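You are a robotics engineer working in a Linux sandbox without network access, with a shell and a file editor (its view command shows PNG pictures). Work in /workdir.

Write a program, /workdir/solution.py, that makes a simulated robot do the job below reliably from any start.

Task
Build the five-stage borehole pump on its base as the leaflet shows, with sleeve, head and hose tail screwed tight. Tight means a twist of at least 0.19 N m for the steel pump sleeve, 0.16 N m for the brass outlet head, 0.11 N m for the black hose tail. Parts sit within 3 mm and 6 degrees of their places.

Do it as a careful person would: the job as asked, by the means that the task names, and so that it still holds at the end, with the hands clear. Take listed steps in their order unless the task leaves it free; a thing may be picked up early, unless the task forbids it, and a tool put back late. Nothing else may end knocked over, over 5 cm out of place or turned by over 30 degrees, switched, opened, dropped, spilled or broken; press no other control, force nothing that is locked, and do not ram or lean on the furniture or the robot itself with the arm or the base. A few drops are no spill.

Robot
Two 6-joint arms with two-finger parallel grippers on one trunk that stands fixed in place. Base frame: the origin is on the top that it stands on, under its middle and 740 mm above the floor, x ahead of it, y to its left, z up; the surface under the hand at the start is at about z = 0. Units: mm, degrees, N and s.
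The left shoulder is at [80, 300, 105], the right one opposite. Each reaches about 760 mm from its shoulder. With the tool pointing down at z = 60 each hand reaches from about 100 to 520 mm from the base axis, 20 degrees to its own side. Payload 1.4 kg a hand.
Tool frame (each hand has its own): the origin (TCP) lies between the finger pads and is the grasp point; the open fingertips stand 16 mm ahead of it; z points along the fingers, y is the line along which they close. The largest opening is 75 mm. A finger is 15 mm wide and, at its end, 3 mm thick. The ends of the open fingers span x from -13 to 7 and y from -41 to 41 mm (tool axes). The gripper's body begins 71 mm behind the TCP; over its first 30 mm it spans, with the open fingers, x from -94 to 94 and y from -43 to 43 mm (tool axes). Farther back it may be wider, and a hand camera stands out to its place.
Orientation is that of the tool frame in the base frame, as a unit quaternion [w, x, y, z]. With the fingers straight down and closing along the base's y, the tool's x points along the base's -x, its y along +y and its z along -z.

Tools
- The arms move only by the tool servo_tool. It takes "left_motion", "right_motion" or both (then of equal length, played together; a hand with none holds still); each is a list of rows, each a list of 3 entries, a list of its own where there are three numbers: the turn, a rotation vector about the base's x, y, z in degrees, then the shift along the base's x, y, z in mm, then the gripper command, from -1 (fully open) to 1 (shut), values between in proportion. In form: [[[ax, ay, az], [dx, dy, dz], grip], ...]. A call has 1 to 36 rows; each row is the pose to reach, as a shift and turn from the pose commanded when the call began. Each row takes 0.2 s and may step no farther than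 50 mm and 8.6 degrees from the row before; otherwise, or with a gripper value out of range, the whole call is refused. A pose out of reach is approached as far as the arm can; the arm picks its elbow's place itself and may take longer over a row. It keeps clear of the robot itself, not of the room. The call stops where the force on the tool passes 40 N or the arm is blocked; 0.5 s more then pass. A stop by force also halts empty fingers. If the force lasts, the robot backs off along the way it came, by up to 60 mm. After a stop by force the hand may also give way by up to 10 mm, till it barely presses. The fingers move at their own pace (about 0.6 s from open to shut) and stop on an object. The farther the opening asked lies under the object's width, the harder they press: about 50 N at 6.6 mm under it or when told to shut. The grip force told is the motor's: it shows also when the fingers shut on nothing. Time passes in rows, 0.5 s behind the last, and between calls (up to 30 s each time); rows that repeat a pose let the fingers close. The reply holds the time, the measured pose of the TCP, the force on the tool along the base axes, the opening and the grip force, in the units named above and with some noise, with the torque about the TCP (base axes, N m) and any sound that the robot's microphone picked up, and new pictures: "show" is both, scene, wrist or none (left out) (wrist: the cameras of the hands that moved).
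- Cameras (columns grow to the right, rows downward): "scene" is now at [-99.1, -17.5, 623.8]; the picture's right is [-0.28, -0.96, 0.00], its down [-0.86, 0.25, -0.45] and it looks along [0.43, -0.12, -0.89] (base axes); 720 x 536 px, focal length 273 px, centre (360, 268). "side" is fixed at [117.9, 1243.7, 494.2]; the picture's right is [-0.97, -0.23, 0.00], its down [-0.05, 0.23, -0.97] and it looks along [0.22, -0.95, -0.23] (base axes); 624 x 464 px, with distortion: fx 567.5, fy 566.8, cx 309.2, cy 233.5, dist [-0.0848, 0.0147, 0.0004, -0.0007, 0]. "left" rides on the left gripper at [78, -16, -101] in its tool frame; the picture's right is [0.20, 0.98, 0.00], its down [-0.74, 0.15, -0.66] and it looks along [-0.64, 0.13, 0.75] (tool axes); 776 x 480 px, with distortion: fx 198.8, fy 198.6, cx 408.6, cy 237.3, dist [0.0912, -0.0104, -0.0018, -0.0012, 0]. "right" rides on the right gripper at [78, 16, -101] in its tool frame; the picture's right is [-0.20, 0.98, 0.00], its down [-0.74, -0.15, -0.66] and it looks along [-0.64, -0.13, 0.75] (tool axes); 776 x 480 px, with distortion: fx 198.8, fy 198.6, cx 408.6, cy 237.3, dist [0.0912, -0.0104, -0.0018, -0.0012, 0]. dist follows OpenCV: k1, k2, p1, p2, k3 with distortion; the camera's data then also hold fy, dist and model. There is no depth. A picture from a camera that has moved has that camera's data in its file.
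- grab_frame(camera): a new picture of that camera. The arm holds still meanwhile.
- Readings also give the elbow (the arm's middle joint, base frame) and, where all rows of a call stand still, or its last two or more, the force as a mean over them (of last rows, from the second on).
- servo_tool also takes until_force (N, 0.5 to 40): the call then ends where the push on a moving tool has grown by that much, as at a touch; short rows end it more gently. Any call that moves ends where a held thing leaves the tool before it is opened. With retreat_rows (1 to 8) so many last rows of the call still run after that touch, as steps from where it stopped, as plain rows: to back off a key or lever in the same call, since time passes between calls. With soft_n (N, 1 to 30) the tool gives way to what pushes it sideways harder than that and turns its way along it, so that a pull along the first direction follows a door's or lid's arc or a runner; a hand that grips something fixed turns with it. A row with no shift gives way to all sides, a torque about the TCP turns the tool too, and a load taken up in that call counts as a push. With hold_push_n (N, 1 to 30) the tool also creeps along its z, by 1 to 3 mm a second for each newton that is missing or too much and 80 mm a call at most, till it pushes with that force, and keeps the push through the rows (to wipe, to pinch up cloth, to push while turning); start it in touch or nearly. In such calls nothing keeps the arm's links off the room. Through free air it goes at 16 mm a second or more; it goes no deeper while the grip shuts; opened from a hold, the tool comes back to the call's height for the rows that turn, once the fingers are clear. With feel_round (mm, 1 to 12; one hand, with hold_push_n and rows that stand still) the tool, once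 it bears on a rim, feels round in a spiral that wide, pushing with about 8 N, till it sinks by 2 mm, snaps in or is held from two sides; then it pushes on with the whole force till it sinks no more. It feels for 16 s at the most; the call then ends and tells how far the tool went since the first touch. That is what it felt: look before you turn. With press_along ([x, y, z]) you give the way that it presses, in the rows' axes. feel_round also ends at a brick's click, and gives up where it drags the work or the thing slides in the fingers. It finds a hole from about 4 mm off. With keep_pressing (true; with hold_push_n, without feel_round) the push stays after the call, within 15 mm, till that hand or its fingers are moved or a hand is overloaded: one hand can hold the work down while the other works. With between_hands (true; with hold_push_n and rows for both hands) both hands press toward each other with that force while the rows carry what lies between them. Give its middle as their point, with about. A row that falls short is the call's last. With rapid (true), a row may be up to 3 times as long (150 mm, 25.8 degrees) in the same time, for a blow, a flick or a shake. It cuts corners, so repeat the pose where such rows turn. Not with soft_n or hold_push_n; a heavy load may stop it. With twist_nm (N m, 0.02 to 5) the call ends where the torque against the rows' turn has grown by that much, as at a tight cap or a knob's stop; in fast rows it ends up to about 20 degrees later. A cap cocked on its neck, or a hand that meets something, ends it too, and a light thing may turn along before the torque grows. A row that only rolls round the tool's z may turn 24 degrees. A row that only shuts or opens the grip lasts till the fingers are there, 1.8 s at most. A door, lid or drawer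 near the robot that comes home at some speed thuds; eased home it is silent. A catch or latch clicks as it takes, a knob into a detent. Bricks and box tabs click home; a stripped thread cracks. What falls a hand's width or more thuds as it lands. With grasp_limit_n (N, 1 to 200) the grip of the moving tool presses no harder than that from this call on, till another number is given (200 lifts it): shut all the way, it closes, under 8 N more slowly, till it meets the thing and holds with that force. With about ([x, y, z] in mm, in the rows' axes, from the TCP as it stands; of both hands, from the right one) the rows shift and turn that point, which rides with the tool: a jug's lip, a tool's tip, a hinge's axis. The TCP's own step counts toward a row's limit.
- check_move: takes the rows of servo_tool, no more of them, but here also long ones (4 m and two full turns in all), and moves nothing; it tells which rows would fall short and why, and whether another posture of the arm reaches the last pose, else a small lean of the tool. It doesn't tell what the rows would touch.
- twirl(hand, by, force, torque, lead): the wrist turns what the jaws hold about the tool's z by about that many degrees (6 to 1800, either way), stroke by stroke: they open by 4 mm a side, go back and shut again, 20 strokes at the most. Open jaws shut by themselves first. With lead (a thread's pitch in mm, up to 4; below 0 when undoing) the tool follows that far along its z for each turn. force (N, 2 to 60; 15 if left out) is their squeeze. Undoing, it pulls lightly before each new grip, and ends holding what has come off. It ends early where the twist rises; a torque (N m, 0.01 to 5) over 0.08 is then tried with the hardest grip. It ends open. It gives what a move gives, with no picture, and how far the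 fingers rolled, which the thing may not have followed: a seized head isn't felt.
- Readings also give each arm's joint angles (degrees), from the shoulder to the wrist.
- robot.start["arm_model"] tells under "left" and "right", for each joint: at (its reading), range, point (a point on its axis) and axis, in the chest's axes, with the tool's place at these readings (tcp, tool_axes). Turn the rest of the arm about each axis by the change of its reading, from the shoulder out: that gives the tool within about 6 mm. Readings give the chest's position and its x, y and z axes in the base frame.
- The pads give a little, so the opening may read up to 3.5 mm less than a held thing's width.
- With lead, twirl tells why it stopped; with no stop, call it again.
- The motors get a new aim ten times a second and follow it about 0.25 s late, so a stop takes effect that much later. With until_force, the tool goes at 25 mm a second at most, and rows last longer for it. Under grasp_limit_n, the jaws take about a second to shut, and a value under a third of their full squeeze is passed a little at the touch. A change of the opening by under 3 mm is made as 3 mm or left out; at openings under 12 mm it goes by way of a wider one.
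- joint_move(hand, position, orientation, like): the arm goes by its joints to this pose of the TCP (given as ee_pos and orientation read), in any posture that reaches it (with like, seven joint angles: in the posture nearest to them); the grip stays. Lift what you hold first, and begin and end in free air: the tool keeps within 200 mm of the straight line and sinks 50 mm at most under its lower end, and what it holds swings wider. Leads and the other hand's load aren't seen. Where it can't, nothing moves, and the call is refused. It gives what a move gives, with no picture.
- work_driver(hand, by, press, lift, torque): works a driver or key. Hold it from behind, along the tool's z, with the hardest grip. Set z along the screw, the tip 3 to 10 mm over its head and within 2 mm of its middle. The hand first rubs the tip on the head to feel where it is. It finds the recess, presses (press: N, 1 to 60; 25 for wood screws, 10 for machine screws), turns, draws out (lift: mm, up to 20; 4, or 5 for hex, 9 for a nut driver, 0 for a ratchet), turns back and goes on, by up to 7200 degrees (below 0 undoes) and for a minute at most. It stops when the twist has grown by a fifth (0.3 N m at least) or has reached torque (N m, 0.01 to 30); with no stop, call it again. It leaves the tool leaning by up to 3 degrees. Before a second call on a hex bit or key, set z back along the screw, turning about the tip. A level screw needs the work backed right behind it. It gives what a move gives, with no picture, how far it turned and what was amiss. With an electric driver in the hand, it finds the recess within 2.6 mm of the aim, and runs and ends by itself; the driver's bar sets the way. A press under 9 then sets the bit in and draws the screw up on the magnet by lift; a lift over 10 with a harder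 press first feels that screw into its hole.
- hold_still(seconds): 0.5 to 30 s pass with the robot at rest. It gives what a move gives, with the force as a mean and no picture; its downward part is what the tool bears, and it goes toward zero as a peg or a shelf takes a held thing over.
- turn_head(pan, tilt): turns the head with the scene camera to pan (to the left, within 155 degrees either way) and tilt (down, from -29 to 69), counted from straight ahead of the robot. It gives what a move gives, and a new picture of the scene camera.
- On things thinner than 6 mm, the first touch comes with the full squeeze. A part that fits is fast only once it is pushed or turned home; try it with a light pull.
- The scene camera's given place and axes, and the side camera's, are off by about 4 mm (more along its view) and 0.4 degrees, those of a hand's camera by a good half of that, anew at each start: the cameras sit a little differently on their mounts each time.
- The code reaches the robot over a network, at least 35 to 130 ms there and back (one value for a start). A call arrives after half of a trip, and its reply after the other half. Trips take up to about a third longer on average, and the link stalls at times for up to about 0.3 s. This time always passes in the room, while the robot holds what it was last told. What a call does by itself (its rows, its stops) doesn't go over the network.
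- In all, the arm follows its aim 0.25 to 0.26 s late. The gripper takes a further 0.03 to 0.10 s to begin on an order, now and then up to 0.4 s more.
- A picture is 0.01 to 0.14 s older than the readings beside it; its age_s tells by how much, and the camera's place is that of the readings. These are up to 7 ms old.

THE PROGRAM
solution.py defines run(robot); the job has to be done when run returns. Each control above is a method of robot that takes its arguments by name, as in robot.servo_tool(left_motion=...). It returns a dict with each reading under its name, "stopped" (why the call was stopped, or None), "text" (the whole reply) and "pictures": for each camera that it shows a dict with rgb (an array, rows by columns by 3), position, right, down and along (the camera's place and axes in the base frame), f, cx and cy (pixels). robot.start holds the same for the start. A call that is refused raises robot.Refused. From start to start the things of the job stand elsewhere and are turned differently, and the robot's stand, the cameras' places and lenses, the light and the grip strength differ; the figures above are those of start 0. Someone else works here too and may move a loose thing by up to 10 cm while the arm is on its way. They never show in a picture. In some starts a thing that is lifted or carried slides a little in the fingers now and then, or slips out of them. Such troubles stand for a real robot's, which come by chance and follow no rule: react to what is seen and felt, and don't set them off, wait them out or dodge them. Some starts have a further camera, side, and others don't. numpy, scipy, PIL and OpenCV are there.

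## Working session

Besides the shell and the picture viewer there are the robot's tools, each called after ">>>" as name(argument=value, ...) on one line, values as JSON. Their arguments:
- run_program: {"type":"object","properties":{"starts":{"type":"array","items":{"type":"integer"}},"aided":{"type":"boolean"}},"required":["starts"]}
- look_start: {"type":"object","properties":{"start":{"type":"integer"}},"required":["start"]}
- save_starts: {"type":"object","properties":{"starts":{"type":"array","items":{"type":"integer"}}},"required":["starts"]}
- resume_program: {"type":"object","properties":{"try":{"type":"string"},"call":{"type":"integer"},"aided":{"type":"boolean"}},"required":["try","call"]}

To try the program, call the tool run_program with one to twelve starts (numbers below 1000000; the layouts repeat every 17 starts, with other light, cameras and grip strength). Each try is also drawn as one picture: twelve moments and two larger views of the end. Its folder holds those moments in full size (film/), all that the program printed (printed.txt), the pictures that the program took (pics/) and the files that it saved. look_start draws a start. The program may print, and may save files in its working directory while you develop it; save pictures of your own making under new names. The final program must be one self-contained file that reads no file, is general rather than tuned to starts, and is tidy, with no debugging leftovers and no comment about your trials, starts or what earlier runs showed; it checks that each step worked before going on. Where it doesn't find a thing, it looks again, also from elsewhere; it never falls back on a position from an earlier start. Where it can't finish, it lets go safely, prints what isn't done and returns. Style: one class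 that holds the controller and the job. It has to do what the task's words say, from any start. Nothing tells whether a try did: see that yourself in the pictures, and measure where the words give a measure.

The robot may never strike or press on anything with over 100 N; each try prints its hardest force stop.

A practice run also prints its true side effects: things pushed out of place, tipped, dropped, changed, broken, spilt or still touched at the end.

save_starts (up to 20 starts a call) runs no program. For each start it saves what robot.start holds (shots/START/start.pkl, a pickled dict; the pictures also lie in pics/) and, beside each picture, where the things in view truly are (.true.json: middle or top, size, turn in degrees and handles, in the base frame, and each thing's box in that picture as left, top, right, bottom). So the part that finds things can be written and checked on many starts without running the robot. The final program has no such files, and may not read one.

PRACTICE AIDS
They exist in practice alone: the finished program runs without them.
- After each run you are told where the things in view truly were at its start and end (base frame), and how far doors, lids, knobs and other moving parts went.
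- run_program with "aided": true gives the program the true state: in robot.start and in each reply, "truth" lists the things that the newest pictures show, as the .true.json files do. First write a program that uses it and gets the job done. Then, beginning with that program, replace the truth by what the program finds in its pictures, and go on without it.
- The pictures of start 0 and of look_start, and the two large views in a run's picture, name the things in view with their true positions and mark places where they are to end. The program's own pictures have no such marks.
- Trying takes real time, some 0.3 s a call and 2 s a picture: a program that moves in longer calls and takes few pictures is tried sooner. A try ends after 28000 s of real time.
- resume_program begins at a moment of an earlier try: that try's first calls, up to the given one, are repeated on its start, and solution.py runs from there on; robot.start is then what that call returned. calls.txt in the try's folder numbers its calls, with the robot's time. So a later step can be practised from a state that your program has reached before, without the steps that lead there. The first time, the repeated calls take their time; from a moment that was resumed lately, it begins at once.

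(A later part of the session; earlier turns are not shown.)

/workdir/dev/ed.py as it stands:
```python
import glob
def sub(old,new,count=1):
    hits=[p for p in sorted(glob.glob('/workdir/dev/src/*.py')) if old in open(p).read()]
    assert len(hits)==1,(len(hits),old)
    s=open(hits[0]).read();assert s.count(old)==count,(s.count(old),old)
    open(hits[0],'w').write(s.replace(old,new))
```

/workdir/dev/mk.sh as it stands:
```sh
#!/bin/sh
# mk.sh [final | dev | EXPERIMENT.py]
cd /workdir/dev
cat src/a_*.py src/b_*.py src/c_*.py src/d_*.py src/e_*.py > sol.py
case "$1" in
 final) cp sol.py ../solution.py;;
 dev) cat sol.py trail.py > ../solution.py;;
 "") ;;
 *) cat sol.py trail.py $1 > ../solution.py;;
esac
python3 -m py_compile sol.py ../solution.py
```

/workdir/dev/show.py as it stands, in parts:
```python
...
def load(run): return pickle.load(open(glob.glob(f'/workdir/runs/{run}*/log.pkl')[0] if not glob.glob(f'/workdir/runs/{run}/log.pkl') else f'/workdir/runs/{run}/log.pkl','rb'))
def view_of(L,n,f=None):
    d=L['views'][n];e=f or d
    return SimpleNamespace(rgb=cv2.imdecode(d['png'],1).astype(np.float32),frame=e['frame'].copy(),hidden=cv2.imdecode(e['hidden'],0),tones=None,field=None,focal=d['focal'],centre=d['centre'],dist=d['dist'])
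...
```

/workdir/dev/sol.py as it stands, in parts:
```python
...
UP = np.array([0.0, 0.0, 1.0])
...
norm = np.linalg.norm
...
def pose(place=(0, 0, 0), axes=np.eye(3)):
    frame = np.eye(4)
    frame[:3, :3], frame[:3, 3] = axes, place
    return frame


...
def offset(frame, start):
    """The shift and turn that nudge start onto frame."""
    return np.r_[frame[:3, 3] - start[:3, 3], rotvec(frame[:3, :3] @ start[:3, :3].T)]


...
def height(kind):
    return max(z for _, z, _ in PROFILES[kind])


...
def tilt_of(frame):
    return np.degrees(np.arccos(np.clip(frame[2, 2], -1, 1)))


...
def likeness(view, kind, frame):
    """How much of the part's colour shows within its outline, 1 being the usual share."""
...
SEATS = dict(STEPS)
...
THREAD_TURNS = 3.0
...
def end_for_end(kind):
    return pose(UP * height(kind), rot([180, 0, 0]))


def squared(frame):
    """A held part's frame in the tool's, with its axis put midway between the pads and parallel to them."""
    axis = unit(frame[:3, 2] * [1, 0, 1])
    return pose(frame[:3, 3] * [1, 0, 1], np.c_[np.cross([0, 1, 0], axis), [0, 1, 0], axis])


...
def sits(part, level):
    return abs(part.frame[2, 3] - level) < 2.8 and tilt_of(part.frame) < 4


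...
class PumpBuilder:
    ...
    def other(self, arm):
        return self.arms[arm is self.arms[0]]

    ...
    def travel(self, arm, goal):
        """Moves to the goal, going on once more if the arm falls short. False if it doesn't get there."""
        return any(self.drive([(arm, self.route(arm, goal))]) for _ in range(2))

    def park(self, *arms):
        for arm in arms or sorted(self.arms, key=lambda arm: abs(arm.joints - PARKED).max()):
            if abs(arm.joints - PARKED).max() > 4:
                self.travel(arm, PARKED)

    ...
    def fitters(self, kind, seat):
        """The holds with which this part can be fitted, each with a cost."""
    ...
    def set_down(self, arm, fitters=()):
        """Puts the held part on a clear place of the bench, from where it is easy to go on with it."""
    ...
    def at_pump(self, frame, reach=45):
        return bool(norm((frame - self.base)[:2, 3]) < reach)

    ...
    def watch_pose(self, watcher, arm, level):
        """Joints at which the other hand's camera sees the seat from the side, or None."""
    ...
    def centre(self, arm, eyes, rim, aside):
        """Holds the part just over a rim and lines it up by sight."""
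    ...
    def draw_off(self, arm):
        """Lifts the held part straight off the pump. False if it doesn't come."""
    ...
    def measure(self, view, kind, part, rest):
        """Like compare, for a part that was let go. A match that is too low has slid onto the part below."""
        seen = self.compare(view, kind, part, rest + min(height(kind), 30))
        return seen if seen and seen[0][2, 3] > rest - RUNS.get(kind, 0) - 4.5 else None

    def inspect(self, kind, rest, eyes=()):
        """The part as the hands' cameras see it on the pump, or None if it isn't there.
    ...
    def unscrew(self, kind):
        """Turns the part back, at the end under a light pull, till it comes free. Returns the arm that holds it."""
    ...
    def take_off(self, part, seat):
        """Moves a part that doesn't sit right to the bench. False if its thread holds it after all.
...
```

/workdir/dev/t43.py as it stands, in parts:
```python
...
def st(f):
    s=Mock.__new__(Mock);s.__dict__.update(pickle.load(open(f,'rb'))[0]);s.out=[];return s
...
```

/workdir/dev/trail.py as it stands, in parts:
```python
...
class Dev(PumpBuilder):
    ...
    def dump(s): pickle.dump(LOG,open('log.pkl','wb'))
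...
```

```bash
cd /workdir/dev; cat ../runs/032_start346/out.txt | cut -c1-260; cat > t64.py <<'E'
import pickle,sys
L=pickle.load(open(f'/workdir/runs/{sys.argv[1]}/log.pkl','rb'));n0=L['first']+1
for i,(n,k,o) in enumerate(L['calls']):
    if int(sys.argv[2])<=i+n0<=int(sys.argv[3]) and n=='servo_tool':
        t=[t for t in o.get('truth') or [] if 'sleeve' in t['name']]
        h='right' if 'right_motion' in k else 'left';m=k[h+'_motion']
        print(i+n0,len(m),round(m[0][2],1),o[h+'_ee_pos'],'F',o[h+'_force'],o[h+'_moment'],o[h+'_opening'],t and (t[0]['yaw'],t[0]['tilt'],t[0]['foot_top_z']),o.get('heard') or '',(o['stopped'] or '')[:20])
E
python3 t64.py 032_start346 680 700
```

```text
resumed /workdir/runs/030_start346/state_636_1368.90.pkl 1368.9
[644 1384s v0 f0]    undo hold [ 0.2 -0.1 61.7] 59.4
[649 1400s v0 f0]    undo hold [ 0.   0.  61.8] 59.5
[654 1417s v0 f0]    undo hold [-0.3  0.4 61.9] 59.5
[659 1434s v0 f0]    undo hold [ 0.3 -0.4 61.1] 59.5
[664 1450s v0 f0]    undo hold [-0.2  0.4 62. ] 59.4
[669 1466s v0 f0]    undo hold [ 0.5 -0.4 62.5] 59.4
[675 1484s v0 f0]    undo hold [ 1.6 -0.8 62.7] 59.4
[680 1500s v0 f0]    undo hold [ 0.9  0.5 63.3] 59.5
[685 1516s v0 f0]    undo hold [ 0.6 -0.5 64.2] 59.5
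[690 1532s v0 f0]    undo hold [ 0.2  0.  65. ] 59.5
[696 1554s v0 f0]    undo hold [ 0.7  0.  66. ] 59.4
[698 1566s v0 f0]   unscrewed r [-5.8  1.1 92.6] tilt [ 2.2 -0.8] F [ 2.7 -0.9 -1.6] o 59.3
[699 1566s v1 f0] free r [-5.8  1.1 92.6] tilt [ 2.2 -0.8] F [ 2.7 -0.9 -1.6] o 59.3 sle [369.0, -72.0, 157.0] [92.0, 221.0] t178 dif [369.0, -70.0, 81.0] [72.0, 91.0] t0
[701 1569s v2 f0]  r [ -3.3   1.3 112.2] tilt [ 1.6 -1.1] F [-0.7  0.3 -4.2] o 59.3 sle [371.0, -71.0, 176.0] [112.0, 241.0] t178 dif [369.0, -70.0, 100.0] [91.0, 110.0] t0
[703 1572s v3 f0]  r [ -4.6   0.6 131.6] tilt [ 1.4 -0.6] F [ 0.  -0.3 -4.1] o 59.3 sle [370.0, -72.0, 196.0] [131.0, 260.0] t179 dif [370.0, -70.0, 119.0] [110.0, 129.0] t0
[705 1574s v4 f0]  r [ -4.6   0.3 144.7] tilt [ 1.1 -0.8] F [ 0.  -0.8 -4.3] o 59.3 sle [370.0, -72.0, 209.0] [144.0, 274.0] t178 dif [370.0, -70.0, 138.0] [129.0, 148.0] t0
[707 1575s v5 f0]  r [ -2.5   1.  147.9] tilt [ 0.6 -0.6] F [-0.6 -0.6 -3.7] o 59.3 sle [370.0, -71.0, 212.0] [147.0, 277.0] t178 dif [371.0, -69.0, 138.0] [129.0, 148.0] t0
[709 1577s v6 f0]  r [ -2.9   1.1 151.3] tilt [ 0.6 -0.7] F [-1.6 -0.  -3.8] o 59.3 sle [370.0, -71.0, 216.0] [151.0, 281.0] t178 dif [371.0, -69.0, 138.0] [129.0, 148.0] t0
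[711 1578s v7 f0]  r [ -4.4   1.  151.4] tilt [ 1.4 -0.7] F [-2.1 -0.1 -5.4] o 59.3 sle [370.0, -71.0, 216.0] [152.0, 281.0] t179 dif [371.0, -69.0, 138.0] [129.0, 148.0] t0
[713 1579s v8 f0]  r [ -3.4   0.1 152.2] tilt [ 1.  -0.5] F [ 1.4 -0.4 -2.2] o 59.3 sle [370.0, -71.0, 216.0] [152.0, 281.0] t178 dif [371.0, -69.0, 138.0] [129.0, 148.0] t0
[715 1581s v9 f0]  r [ -3.1   0.1 152.6] tilt [ 0.9 -0.4] F [-0.2  1.  -4.4] o 59.3 sle [370.0, -71.0, 216.0] [152.0, 281.0] t178 dif [371.0, -69.0, 138.0] [129.0, 148.0] t0
[717 1582s v10 f0]  r [ -2.7   0.7 152.8] tilt [ 0.9 -0.5] F [-2.3  0.5 -4.7] o 59.3 sle [370.0, -71.0, 217.0] [152.0, 282.0] t178 dif [371.0, -69.0, 138.0] [129.0, 148.0] t0
[719 1583s v11 f0]  r [ -2.9   0.9 154.9] tilt [ 0.7 -0.5] F [-2.  -0.2 -2.9] o 59.3 sle [370.0, -71.0, 219.0] [154.0, 284.0] t178 dif [371.0, -69.0, 138.0] [129.0, 148.0] t0
[721 1584s v12 f0]  r [ -3.2   0.7 158.5] tilt [ 0.6 -0.5] F [-1.4 -0.4 -4.1] o 59.3 sle [370.0, -71.0, 223.0] [158.0, 288.0] t178 dif [371.0, -70.0, 157.0] [148.0, 167.0] t0
[723 1585s v13 f0]  r [ -4.6   0.7 159. ] tilt [ 1.1 -0.4] F [-1.6 -0.2 -5.5] o 59.3 sle [369.0, -72.0, 223.0] [158.0, 288.0] t178 dif [371.0, -70.0, 157.0] [148.0, 167.0] t0
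[725 1587s v14 f0]  r [ -3.2   0.6 161.8] tilt [ 0.7 -0.4] F [-1.9  1.  -5.5] o 59.3 sle [370.0, -71.0, 226.0] [161.0, 291.0] t178 dif [371.0, -70.0, 157.0] [148.0, 167.0] t0
[727 1588s v15 f0]  r [ -3.1   0.6 166.7] tilt [ 0.4 -0.3] F [-1.1  0.7 -4.4] o 59.3 sle [369.0, -71.0, 231.0] [166.0, 296.0] t178 dif [371.0, -70.0, 157.0] [148.0, 167.0] t0
[729 1589s v16 f0]  r [ -3.9   0.8 166.4] tilt [ 1.3 -0.4] F [-1.7  0.  -5. ] o 59.3 sle [370.0, -71.0, 231.0] [167.0, 296.0] t178 dif [371.0, -70.0, 157.0] [148.0, 167.0] t0
[731 1591s v17 f0]  r [ -3.4   0.5 168. ] tilt [ 1.  -0.4] F [ 1.5 -0.3 -2.7] o 59.3 sle [370.0, -71.0, 232.0] [167.0, 297.0] t178 dif [371.0, -70.0, 157.0] [148.0, 167.0] t0
[733 1592s v18 f0]  r [ -3.3   0.6 168.2] tilt [ 1.  -0.5] F [-1.3 -0.6 -5.7] o 59.3 sle [370.0, -71.0, 232.0] [167.0, 297.0] t178 dif [371.0, -70.0, 157.0] [148.0, 167.0] t0
[735 1593s v19 f0]  r [ -3.3   0.6 169.8] tilt [ 0.9 -0.4] F [-1.1 -0.2 -5.1] o 59.3 sle [370.0, -71.0, 234.0] [169.0, 299.0] t178 dif [371.0, -70.0, 157.0] [148.0, 167.0] t0
[737 1594s v20 f0]  r [ -3.1   0.7 171.3] tilt [ 0.8 -0.4] F [-2.   0.3 -5.4] o 59.3 sle [370.0, -71.0, 236.0] [171.0, 301.0] t178 dif [371.0, -70.0, 157.0] [148.0, 167.0] t0
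[739 1596s v21 f0]  r [ -2.8   0.7 177.5] tilt [ 0.2 -0.4] F [-1.7  0.4 -4.4] o 59.3 sle [370.0, -71.0, 242.0] [177.0, 307.0] t178 spi [371.0, -70.0, 173.0] [167.0, 179.0] t0 dif [371.0, -70.0, 157.0] [148.0, 167.0] t0
[741 1597s v22 f0]  r [ -3.8   0.5 177.7] tilt [ 1.4 -0.4] F [-1.2 -0.5 -5.5] o 59.3 sle [370.0, -71.0, 242.0] [178.0, 307.0] t179 spi [371.0, -70.0, 173.0] [167.0, 179.0] t0 dif [371.0, -70.0, 157.0] [148.0, 167.0] t0
[743 1598s v23 f0]  r [ -3.8   0.5 178.1] tilt [ 1.3 -0.4] F [ 0.3 -0.9 -3.4] o 59.3 sle [370.0, -71.0, 242.0] [178.0, 307.0] t179 spi [371.0, -70.0, 173.0] [167.0, 179.0] t0 dif [371.0, -70.0, 157.0] [148.0, 167.0] t0
[745 1600s v24 f0]  r [ -3.8   0.4 178.3] tilt [ 1.2 -0.4] F [-0.5 -0.  -2.9] o 59.3 sle [370.0, -71.0, 243.0] [178.0, 307.0] t179 spi [371.0, -70.0, 173.0] [167.0, 179.0] t0 dif [371.0, -70.0, 157.0] [148.0, 167.0] t0
[747 1601s v25 f0]  r [ -2.5   0.1 180.6] tilt [ 0.8 -0.2] F [-0.9 -0.7 -4.4] o 59.3 sle [371.0, -70.0, 246.0] [181.0, 311.0] t178 spi [371.0, -70.0, 173.0] [167.0, 179.0] t0 dif [371.0, -70.0, 157.0] [148.0, 167.0] t0
[749 1602s v26 f0]  r [ -0.2  -0.6 184.9] tilt [ 0.2 -0.2] F [-1.3 -0.1 -4.7] o 59.3 sle [372.0, -70.0, 249.0] [184.0, 315.0] t177 spi [371.0, -70.0, 173.0] [167.0, 179.0] t0 dif [371.0, -70.0, 157.0] [148.0, 167.0] t0
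[751 1604s v27 f0]  r [ -2.9  -0.6 185.6] tilt [ 1.2 -0.1] F [-0.2  0.2 -4.8] o 59.3 sle [371.0, -71.0, 250.0] [186.0, 315.0] t178 spi [371.0, -70.0, 173.0] [167.0, 179.0] t0 dif [371.0, -70.0, 157.0] [148.0, 167.0] t0
[753 1605s v28 f0]  r [ -3.4  -0.4 186. ] tilt [ 1.1 -0.2] F [-0.2  0.1 -4.3] o 59.3 sle [371.0, -71.0, 250.0] [186.0, 315.0] t178 spi [371.0, -70.0, 173.0] [167.0, 179.0] t0 dif [371.0, -70.0, 157.0] [148.0, 167.0] t0
[755 1606s v29 f0]  r [ -2.3  -0.4 188.3] tilt [ 0.7 -0.3] F [-0.4 -0.5 -4. ] o 59.3 sle [371.0, -71.0, 252.0] [188.0, 317.0] t178 spi [371.0, -70.0, 173.0] [167.0, 179.0] t0 dif [371.0, -70.0, 157.0] [148.0, 167.0] t0
[757 1608s v30 f0]  r [  0.8  -0.3 194.3] tilt [-0.2 -0.2] F [-1.1 -0.9 -3.1] o 59.3 sle [373.0, -70.0, 259.0] [193.0, 324.0] t177 spi [371.0, -70.0, 173.0] [167.0, 179.0] t0 dif [371.0, -70.0, 157.0] [148.0, 167.0] t0
sim 1608 real 488 cpu 4
680 5 1.0 [368.7, -71.6, 176.6] F [-0.4, -0.7, -0.5] [0.1, -0.03, 0.01] 59.5 (116.0, 180, [65.0, 192.0])  
681 36 1.0 [370.6, -76.1, 180.4] F [-3.1, 0.0, 0.2] [-0.14, -0.31, -0.07] 59.5 (-143.0, 180, [66.0, 193.0])  
682 3 -1.0 [371.3, -77.0, 180.7] F [-1.0, -0.1, -0.1] [0.03, -0.03, 0.02] 75.0 (-143.0, 180, [66.0, 193.0])  
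683 19 -1.0 [367.8, -70.7, 177.2] F [-0.5, -1.7, -0.9] [0.02, -0.02, 0.0] 75.0 (-143.0, 180, [66.0, 193.0])  
684 2 -1.0 [367.9, -72.0, 177.4] F [-0.9, -0.3, 0.1] [-0.01, -0.02, -0.01] 75.0 (-143.0, 180, [66.0, 193.0])  
685 5 1.0 [368.1, -72.0, 177.5] F [0.4, -1.3, 0.5] [0.09, -0.13, 0.06] 59.5 (-143.0, 180, [66.0, 193.0])  
686 36 1.0 [370.5, -76.7, 181.1] F [-3.9, 1.0, 0.3] [-0.12, -0.53, -0.09] 59.5 (-42.0, 180, [66.0, 193.0])  
687 3 -1.0 [371.9, -78.2, 182.0] F [-0.5, -0.5, -0.9] [-0.01, -0.06, -0.01] 75.0 (-42.0, 180, [66.0, 193.0])  
688 19 -1.0 [367.5, -71.2, 178.0] F [0.2, -2.1, -1.2] [0.01, 0.01, 0.0] 75.0 (-42.0, 180, [66.0, 193.0])  
689 2 -1.0 [367.9, -72.0, 178.3] F [0.2, 0.0, 0.0] [0.0, -0.01, -0.01] 75.0 (-42.0, 180, [66.0, 193.0])  
690 5 1.0 [368.0, -72.0, 178.3] F [0.8, -0.1, 0.0] [0.06, 0.13, -0.06] 59.5 (-42.0, 180, [66.0, 193.0])  
691 36 1.0 [370.6, -77.1, 182.8] F [-4.2, 3.6, -8.3] [-0.26, -0.86, -0.08] 59.5 (60.0, 180, [67.0, 194.0])  
692 22 1.0 [369.4, -76.6, 183.4] F [0.6, 5.2, -11.2] [-0.27, -1.13, 0.1] 59.5 (41.0, 180, [67.0, 194.0])  
693 3 -1.0 [371.4, -76.9, 190.2] F [-1.9, -0.1, -0.7] [0.0, 0.01, 0.03] 74.5 []  
694 17 -1.0 [368.0, -71.4, 179.0] F [-1.7, -1.5, -1.0] [0.04, 0.02, 0.01] 74.5 []  
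695 2 -1.0 [368.0, -72.3, 179.3] F [-1.1, -0.6, -0.7] [0.0, 0.03, 0.02] 74.5 []  
696 5 1.0 [368.4, -71.8, 179.3] F [0.0, 0.0, 0.4] [0.11, -0.05, 0.03] 59.4 (41.0, 180, [67.0, 194.0])  
697 36 1.0 [371.3, -77.4, 188.4] F [-2.1, 1.0, -5.4] [-0.03, -0.18, 0.0] 59.3 (140.0, 178, [71.0, 200.0])  
698 19 1.0 [368.5, -77.2, 209.3] F [2.7, 0.9, -1.6] [0.05, -0.03, 0.03] 59.3 (120.0, 178, [92.0, 221.0])  
700 13 1.0 [369.1, -76.1, 228.2] F [-0.7, -0.2, -4.2] [-0.03, 0.05, 0.03] 59.3 (108.0, 178, [111.0, 240.0])  
```

```bash
cd /workdir/dev; python3 - <<'E'
from ed import sub
sub('''    def bring(self, arm, rim):
        """Takes the held part to above the pump, and the other hand to where it sees the rim.

        Returns the hands that watch.
        """
        watcher, top = self.other(arm), self.top()
''','''    def watchers(self, arm, level):
        """Takes the other hand to where it sees the pump at this height. Returns the hands that watch."""
        watcher = self.other(arm)
        post = self.watch_pose(watcher, arm, level)
        return [arm, watcher] if post is not None and self.travel(watcher, post) else [arm]

    def bring(self, arm, rim):
        """Takes the held part to above the pump. Returns the hands that watch the rim."""
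        top = self.top()
''')
sub('''        post = self.watch_pose(watcher, arm, rim)
        eyes = [arm, watcher] if post is not None and self.travel(watcher, post) else [arm]
        self.check_hold''','''        eyes = self.watchers(arm, rim)
        self.check_hold''')
sub('''    def centre(self, arm, eyes, rim, aside):''','''    def centre(self, arm, eyes, rim, aside=(0, 0)):''')
sub('''        """Takes the sleeve off and lays it down to be fitted the other way up; the spider is then checked again."""
        arm = self.unscrew("sleeve")
        self.built.pop()
        self.reversed, self.in_doubt = False, True
        if not self.draw_off(arm):
            raise RuntimeError("the sleeve sticks on the stages")
        arm.held.frame = squared(arm.held.frame @ end_for_end("sleeve"))
        self.top_end = np.zeros(3)
        self.set_down(arm, self.fitters("sleeve", SEATS["sleeve"]))
        self.built.pop()
        self.in_doubt = True
''','''        """Lifts the sleeve off, squared by sight so that it leaves the spider behind, to refit it the other way up."""
        arm = self.unscrew("sleeve")
        self.built.pop()
        self.reversed, self.in_doubt = False, True
        eyes = self.watchers(arm, self.top())
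        for level in (105, 135, 155):
            self.centre(arm, eyes, level)
        if not self.draw_off(arm):
            raise RuntimeError("the sleeve sticks on the stages")
        self.park(self.other(arm))
        arm.held.frame = squared(arm.held.frame @ end_for_end("sleeve"))
        self.top_end = np.zeros(3)
        self.set_down(arm, self.fitters("sleeve", SEATS["sleeve"]))
        self.doubt_top()

    def doubt_top(self):
        """Has the spider or the valve, which lie loose on top, checked again after a part was lifted off over it."""
        if self.built[-1][0] in ("spider", "valve"):
            self.built.pop()
            self.in_doubt = True
''')
sub('''            if arm.held and (not near or self.draw_off(arm)):
                self.set_down(arm)
            else:''','''            if arm.held and not near:
                self.set_down(arm)
            elif arm.held and self.draw_off(arm):
                self.set_down(arm)
                self.doubt_top()
            else:''')
sub('''        self.set_down(way.arm, self.fitters(kind, seat))
        return True
''','''        self.set_down(way.arm, self.fitters(kind, seat))
        self.doubt_top()
        return True
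''')
sub('''        if part is None or not sits(part, rest):
            self.park()
            part = self.inspect(kind, rest)
        if part is not None and (sits(part, rest) or not self.take_off(part, seat)):
            self.built.append((kind, rest))
            self.misses, self.failures = [], []
        self.in_doubt = False
''','''        if not self.sits(part, rest):
            self.park()
            part = self.inspect(kind, rest)
        if part is None:
            self.in_doubt = False
        elif self.sits(part, rest) or not self.take_off(part, seat):
            self.built.append((kind, rest))
            self.misses, self.failures, self.in_doubt = [], [], False
''')
sub('''        if turns < THREAD_TURNS - 0.5:
            part = self.inspect(kind, SEATS[kind], [arm])
            if part is None or not sits(part, SEATS[kind]):
                raise RuntimeError("it binds before it is home")
''','''        if turns < THREAD_TURNS - 0.5 and not self.sits(self.inspect(kind, SEATS[kind], [arm]), SEATS[kind]):
            raise RuntimeError("it binds before it is home")
''')
sub('''def sits(part, level):
    return abs(part.frame[2, 3] - level) < 2.8 and tilt_of(part.frame) < 4


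''','')
sub('''    def strays(self, view, kind, rest, least):''','''    def sits(self, part, level):
        return (part is not None and abs(part.frame[2, 3] - level) < 2.8 and tilt_of(part.frame) < 4
                and self.at_pump(part.frame, 3))

    def strays(self, view, kind, rest, least):''')
E
cat > t65.py <<'E'
"""replay inspect calls: t65.py RUN..."""
from show import *
import sol,time
from t43 import st
for run in sys.argv[1:]:
    L=load(run);s=st(sorted(glob.glob(f'../runs/{run}/state_*'),key=lambda f:int(f.split('_')[-2]))[1])
    I=[f for f in L['finds'] if list(f['slack'])==[3,3,4,2,2,0.01]];G=[]
    for f in I:
        if G and G[-1][-1]['view']==f['view']-1 and L['views'][f['view']]['call']==L['views'][f['view']-1]['call']+1: G[-1].append(f)
        else: G.append([f])
    out=[]
    for g in G:
        kind=g[0]['model'].shown[0][0];rest=g[0]['prior'][2,3];s.built=L['views'][g[0]['view']]['built'];V=[view_of(L,f['view']) for f in g]
        s.look=lambda e:V[e];t=time.process_time()
        r=PumpBuilder.inspect(s,kind,rest,list(range(len(V))))
        ok=s.sits(r,rest);o=r and offset(r.frame,s.base@pose(UP*rest))
        tag=f"{kind[:3]}{[round(float(f['res'].score),2) for f in g]}"
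        if not ok or r.score<3: print(run,g[0]['view'],tag,ok,o is not None and o.round(1),r and round(r.score,2),flush=True)
        else: out.append((kind,max(f['res'].score for f in g),min(f['res'].score for f in g),norm(o[:2]),time.process_time()-t))
    pickle.dump(out,open(f'/tmp/t65_{run}.pkl','wb'))
E
sed -n '/def inspect/,/return SimpleNamespace(kind=kind, frame=frame/p' src/e_job.py >/dev/null; python3 - <<'E'
from ed import sub
sub('''        place, clear, faint, strays = self.base @ pose(UP * rest), [], [], []''','''        place, clear, faint, strays, best = self.base @ pose(UP * rest), [], [], [], 0''')
sub('''            if part.score > 0.52 and likeness(view, kind, part.frame) > 0.25:
                clear.append(self.measure(view, kind, part, rest))
            else:
                strays += self.strays(view, kind, rest, max(part.score + 0.05, 0.48))
                faint.append(self.measure(view, kind, part, rest))
        if not any(clear) and (strays or not eyes or not any(faint)):
            return max(strays, key=lambda stray: stray.score, default=None)
''','''            plain = part.score > 0.52 and likeness(view, kind, part.frame) > 0.25
            if not plain or part.score < 0.68:
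                strays += self.strays(view, kind, rest, max(part.score + 0.05, 0.48))
            (clear if plain else faint).append(self.measure(view, kind, part, rest))
            best = max(best, part.score * bool(plain and clear[-1]))
        stray = max(strays, key=lambda stray: stray.score, default=None)
        if stray and stray.score > best + 0.1 or not any(clear + faint if eyes else clear):
            return stray
''')
E
sh mk.sh; cat t43.py | head -20; (OMP_NUM_THREADS=1 python3 t65.py 030_start34{3,4,6,7,8,9} > m1.txt 2>&1 &) ; OMP_NUM_THREADS=1 timeout 570 python3 t65.py 030_start35{1,2,3,4,5,6}; cat m1.txt
```

```text
import pickle,sys,time
from sol import *
import sol
from mock import Mock
np.set_printoptions(precision=0,suppress=True,linewidth=200)
def st(f):
    s=Mock.__new__(Mock);s.__dict__.update(pickle.load(open(f,'rb'))[0]);s.out=[];return s
if __name__=='__main__':
    s=st('../runs/028_start115/state_543_1040.00.pkl')
    for p in s.parts: print(p.kind,middle(p.kind,p.frame),tilt_of(p.frame),bearing(p.frame[:3,2]),p.score)
    print(np.array(s.furniture)[:,:2].T)
    p=s.loose('impeller')[0]
    for fr in (p.frame,resting('impeller',middle('impeller',p.frame),144,176)):
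        p.frame=fr
        W=s.grasps(p,s.movers(p));print(len(W),[(w.arm.name[0],round(w.cost)) for w in W][:20])
        a=s.arms[0];hand=hand_points(a,62)
        for pitch in (-95,-105,-115,-125,-135,-145):
            out=[]
            for spin in range(0,360,10):
                tool=p.frame@spun(spin)@hold(4,pitch)
030_start352 164 hea[0.63, 0.62] False [ 0. -1. -5.  0. -0.  0.] 3.0
030_start352 166 hea[0.69, 0.7] False [-1. -0. -5. -0.  2. -0.] 3.0
030_start352 172 spi[0.4, 0.45] False [ -4.  -1.   9.  30. -14.   0.] 0.69
030_start355 192 hea[0.64, 0.63] False [-0.  1. -5.  1.  1. -0.] 3.0
030_start355 194 hea[0.69] False [-0.  0. -6.  1.  1.  0.] 3.0
030_start346 184 hea[0.72, 0.63] False [ 0. -0. -5. -1.  0.  0.] 3.0
030_start346 192 spi[0.55, 0.6] False [ -4.  -4.  11.  23. -11.   0.] 0.93
030_start348 194 hea[0.69, 0.6] False [ 0.  0. -4.  0.  0.  0.] 3.0
030_start348 196 hea[0.72, 0.73] False [-1.  0. -5.  0.  2. -0.] 3.0
```

```bash
cd /workdir; ls; ls dev dev/src; cat dev/mk.sh; wc -l dev/src/*; cat dev/m1.txt | tail -40
```

```text
__pycache__
dev
dump.py
pics
runs
shots
solution.py
start0
dev:
__pycache__
ba.py
brief.sh
dbg.py
dims.py
dims2.py
e1.py
e2.py
e3.py
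e4.py
e5.py
ed.py
kin.py
lib0.py
lst.py
m1.txt
m2.txt
mk.sh
mock.py
mont.py
old
show.py
sol.py
src
stack.py
t1.py
t10.py
t11.py
t12.py
t13.py
t14.py
t15.py
t16.py
t17.py
t18.py
t19.py
t2.py
t20.py
t21.py
t22.py
t23.py
t24.py
t25.py
t26.py
t27.py
t28.py
t29.py
t3.py
t30.py
t31.py
t32.py
t33.py
t4.py
t40.py
t41.py
t42.py
t43.py
t44.py
t45.py
t46.py
t47.py
t5.py
t50.py
t51.py
t52.py
t53.py
t54.py
t55.py
t56.py
t57.py
t58.py
t59.py
t6.py
t60.py
t61.py
t62.py
t63.py
t64.py
t65.py
t7.py
t8.py
t9.py
trail.py
trk.py
vis.py
x1.py
x10.py
x11.py
x12.py
x13.py
x14.py
x2.py
x20.py
x21.py
x3.py
x4.py
x5.py
x6.py
x7.py
x8.py
x9.py

dev/src:
a_geometry.py
b_vision.py
c_arm.py
d_job.py
e_job.py
#!/bin/sh
# mk.sh [final | dev | EXPERIMENT.py]
cd /workdir/dev
cat src/a_*.py src/b_*.py src/c_*.py src/d_*.py src/e_*.py > sol.py
case "$1" in
 final) cp sol.py ../solution.py;;
 dev) cat sol.py trail.py > ../solution.py;;
 "") ;;
 *) cat sol.py trail.py $1 > ../solution.py;;
esac
python3 -m py_compile sol.py ../solution.py
  248 dev/src/a_geometry.py
  312 dev/src/b_vision.py
  155 dev/src/c_arm.py
  629 dev/src/d_job.py
  513 dev/src/e_job.py
 1857 total
030_start346 184 hea[0.72, 0.63] False [ 0. -0. -5. -1.  0.  0.] 3.0
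030_start346 192 spi[0.55, 0.6] False [ -4.  -4.  11.  23. -11.   0.] 0.93
030_start348 194 hea[0.69, 0.6] False [ 0.  0. -4.  0.  0.  0.] 3.0
030_start348 196 hea[0.72, 0.73] False [-1.  0. -5.  0.  2. -0.] 3.0
```

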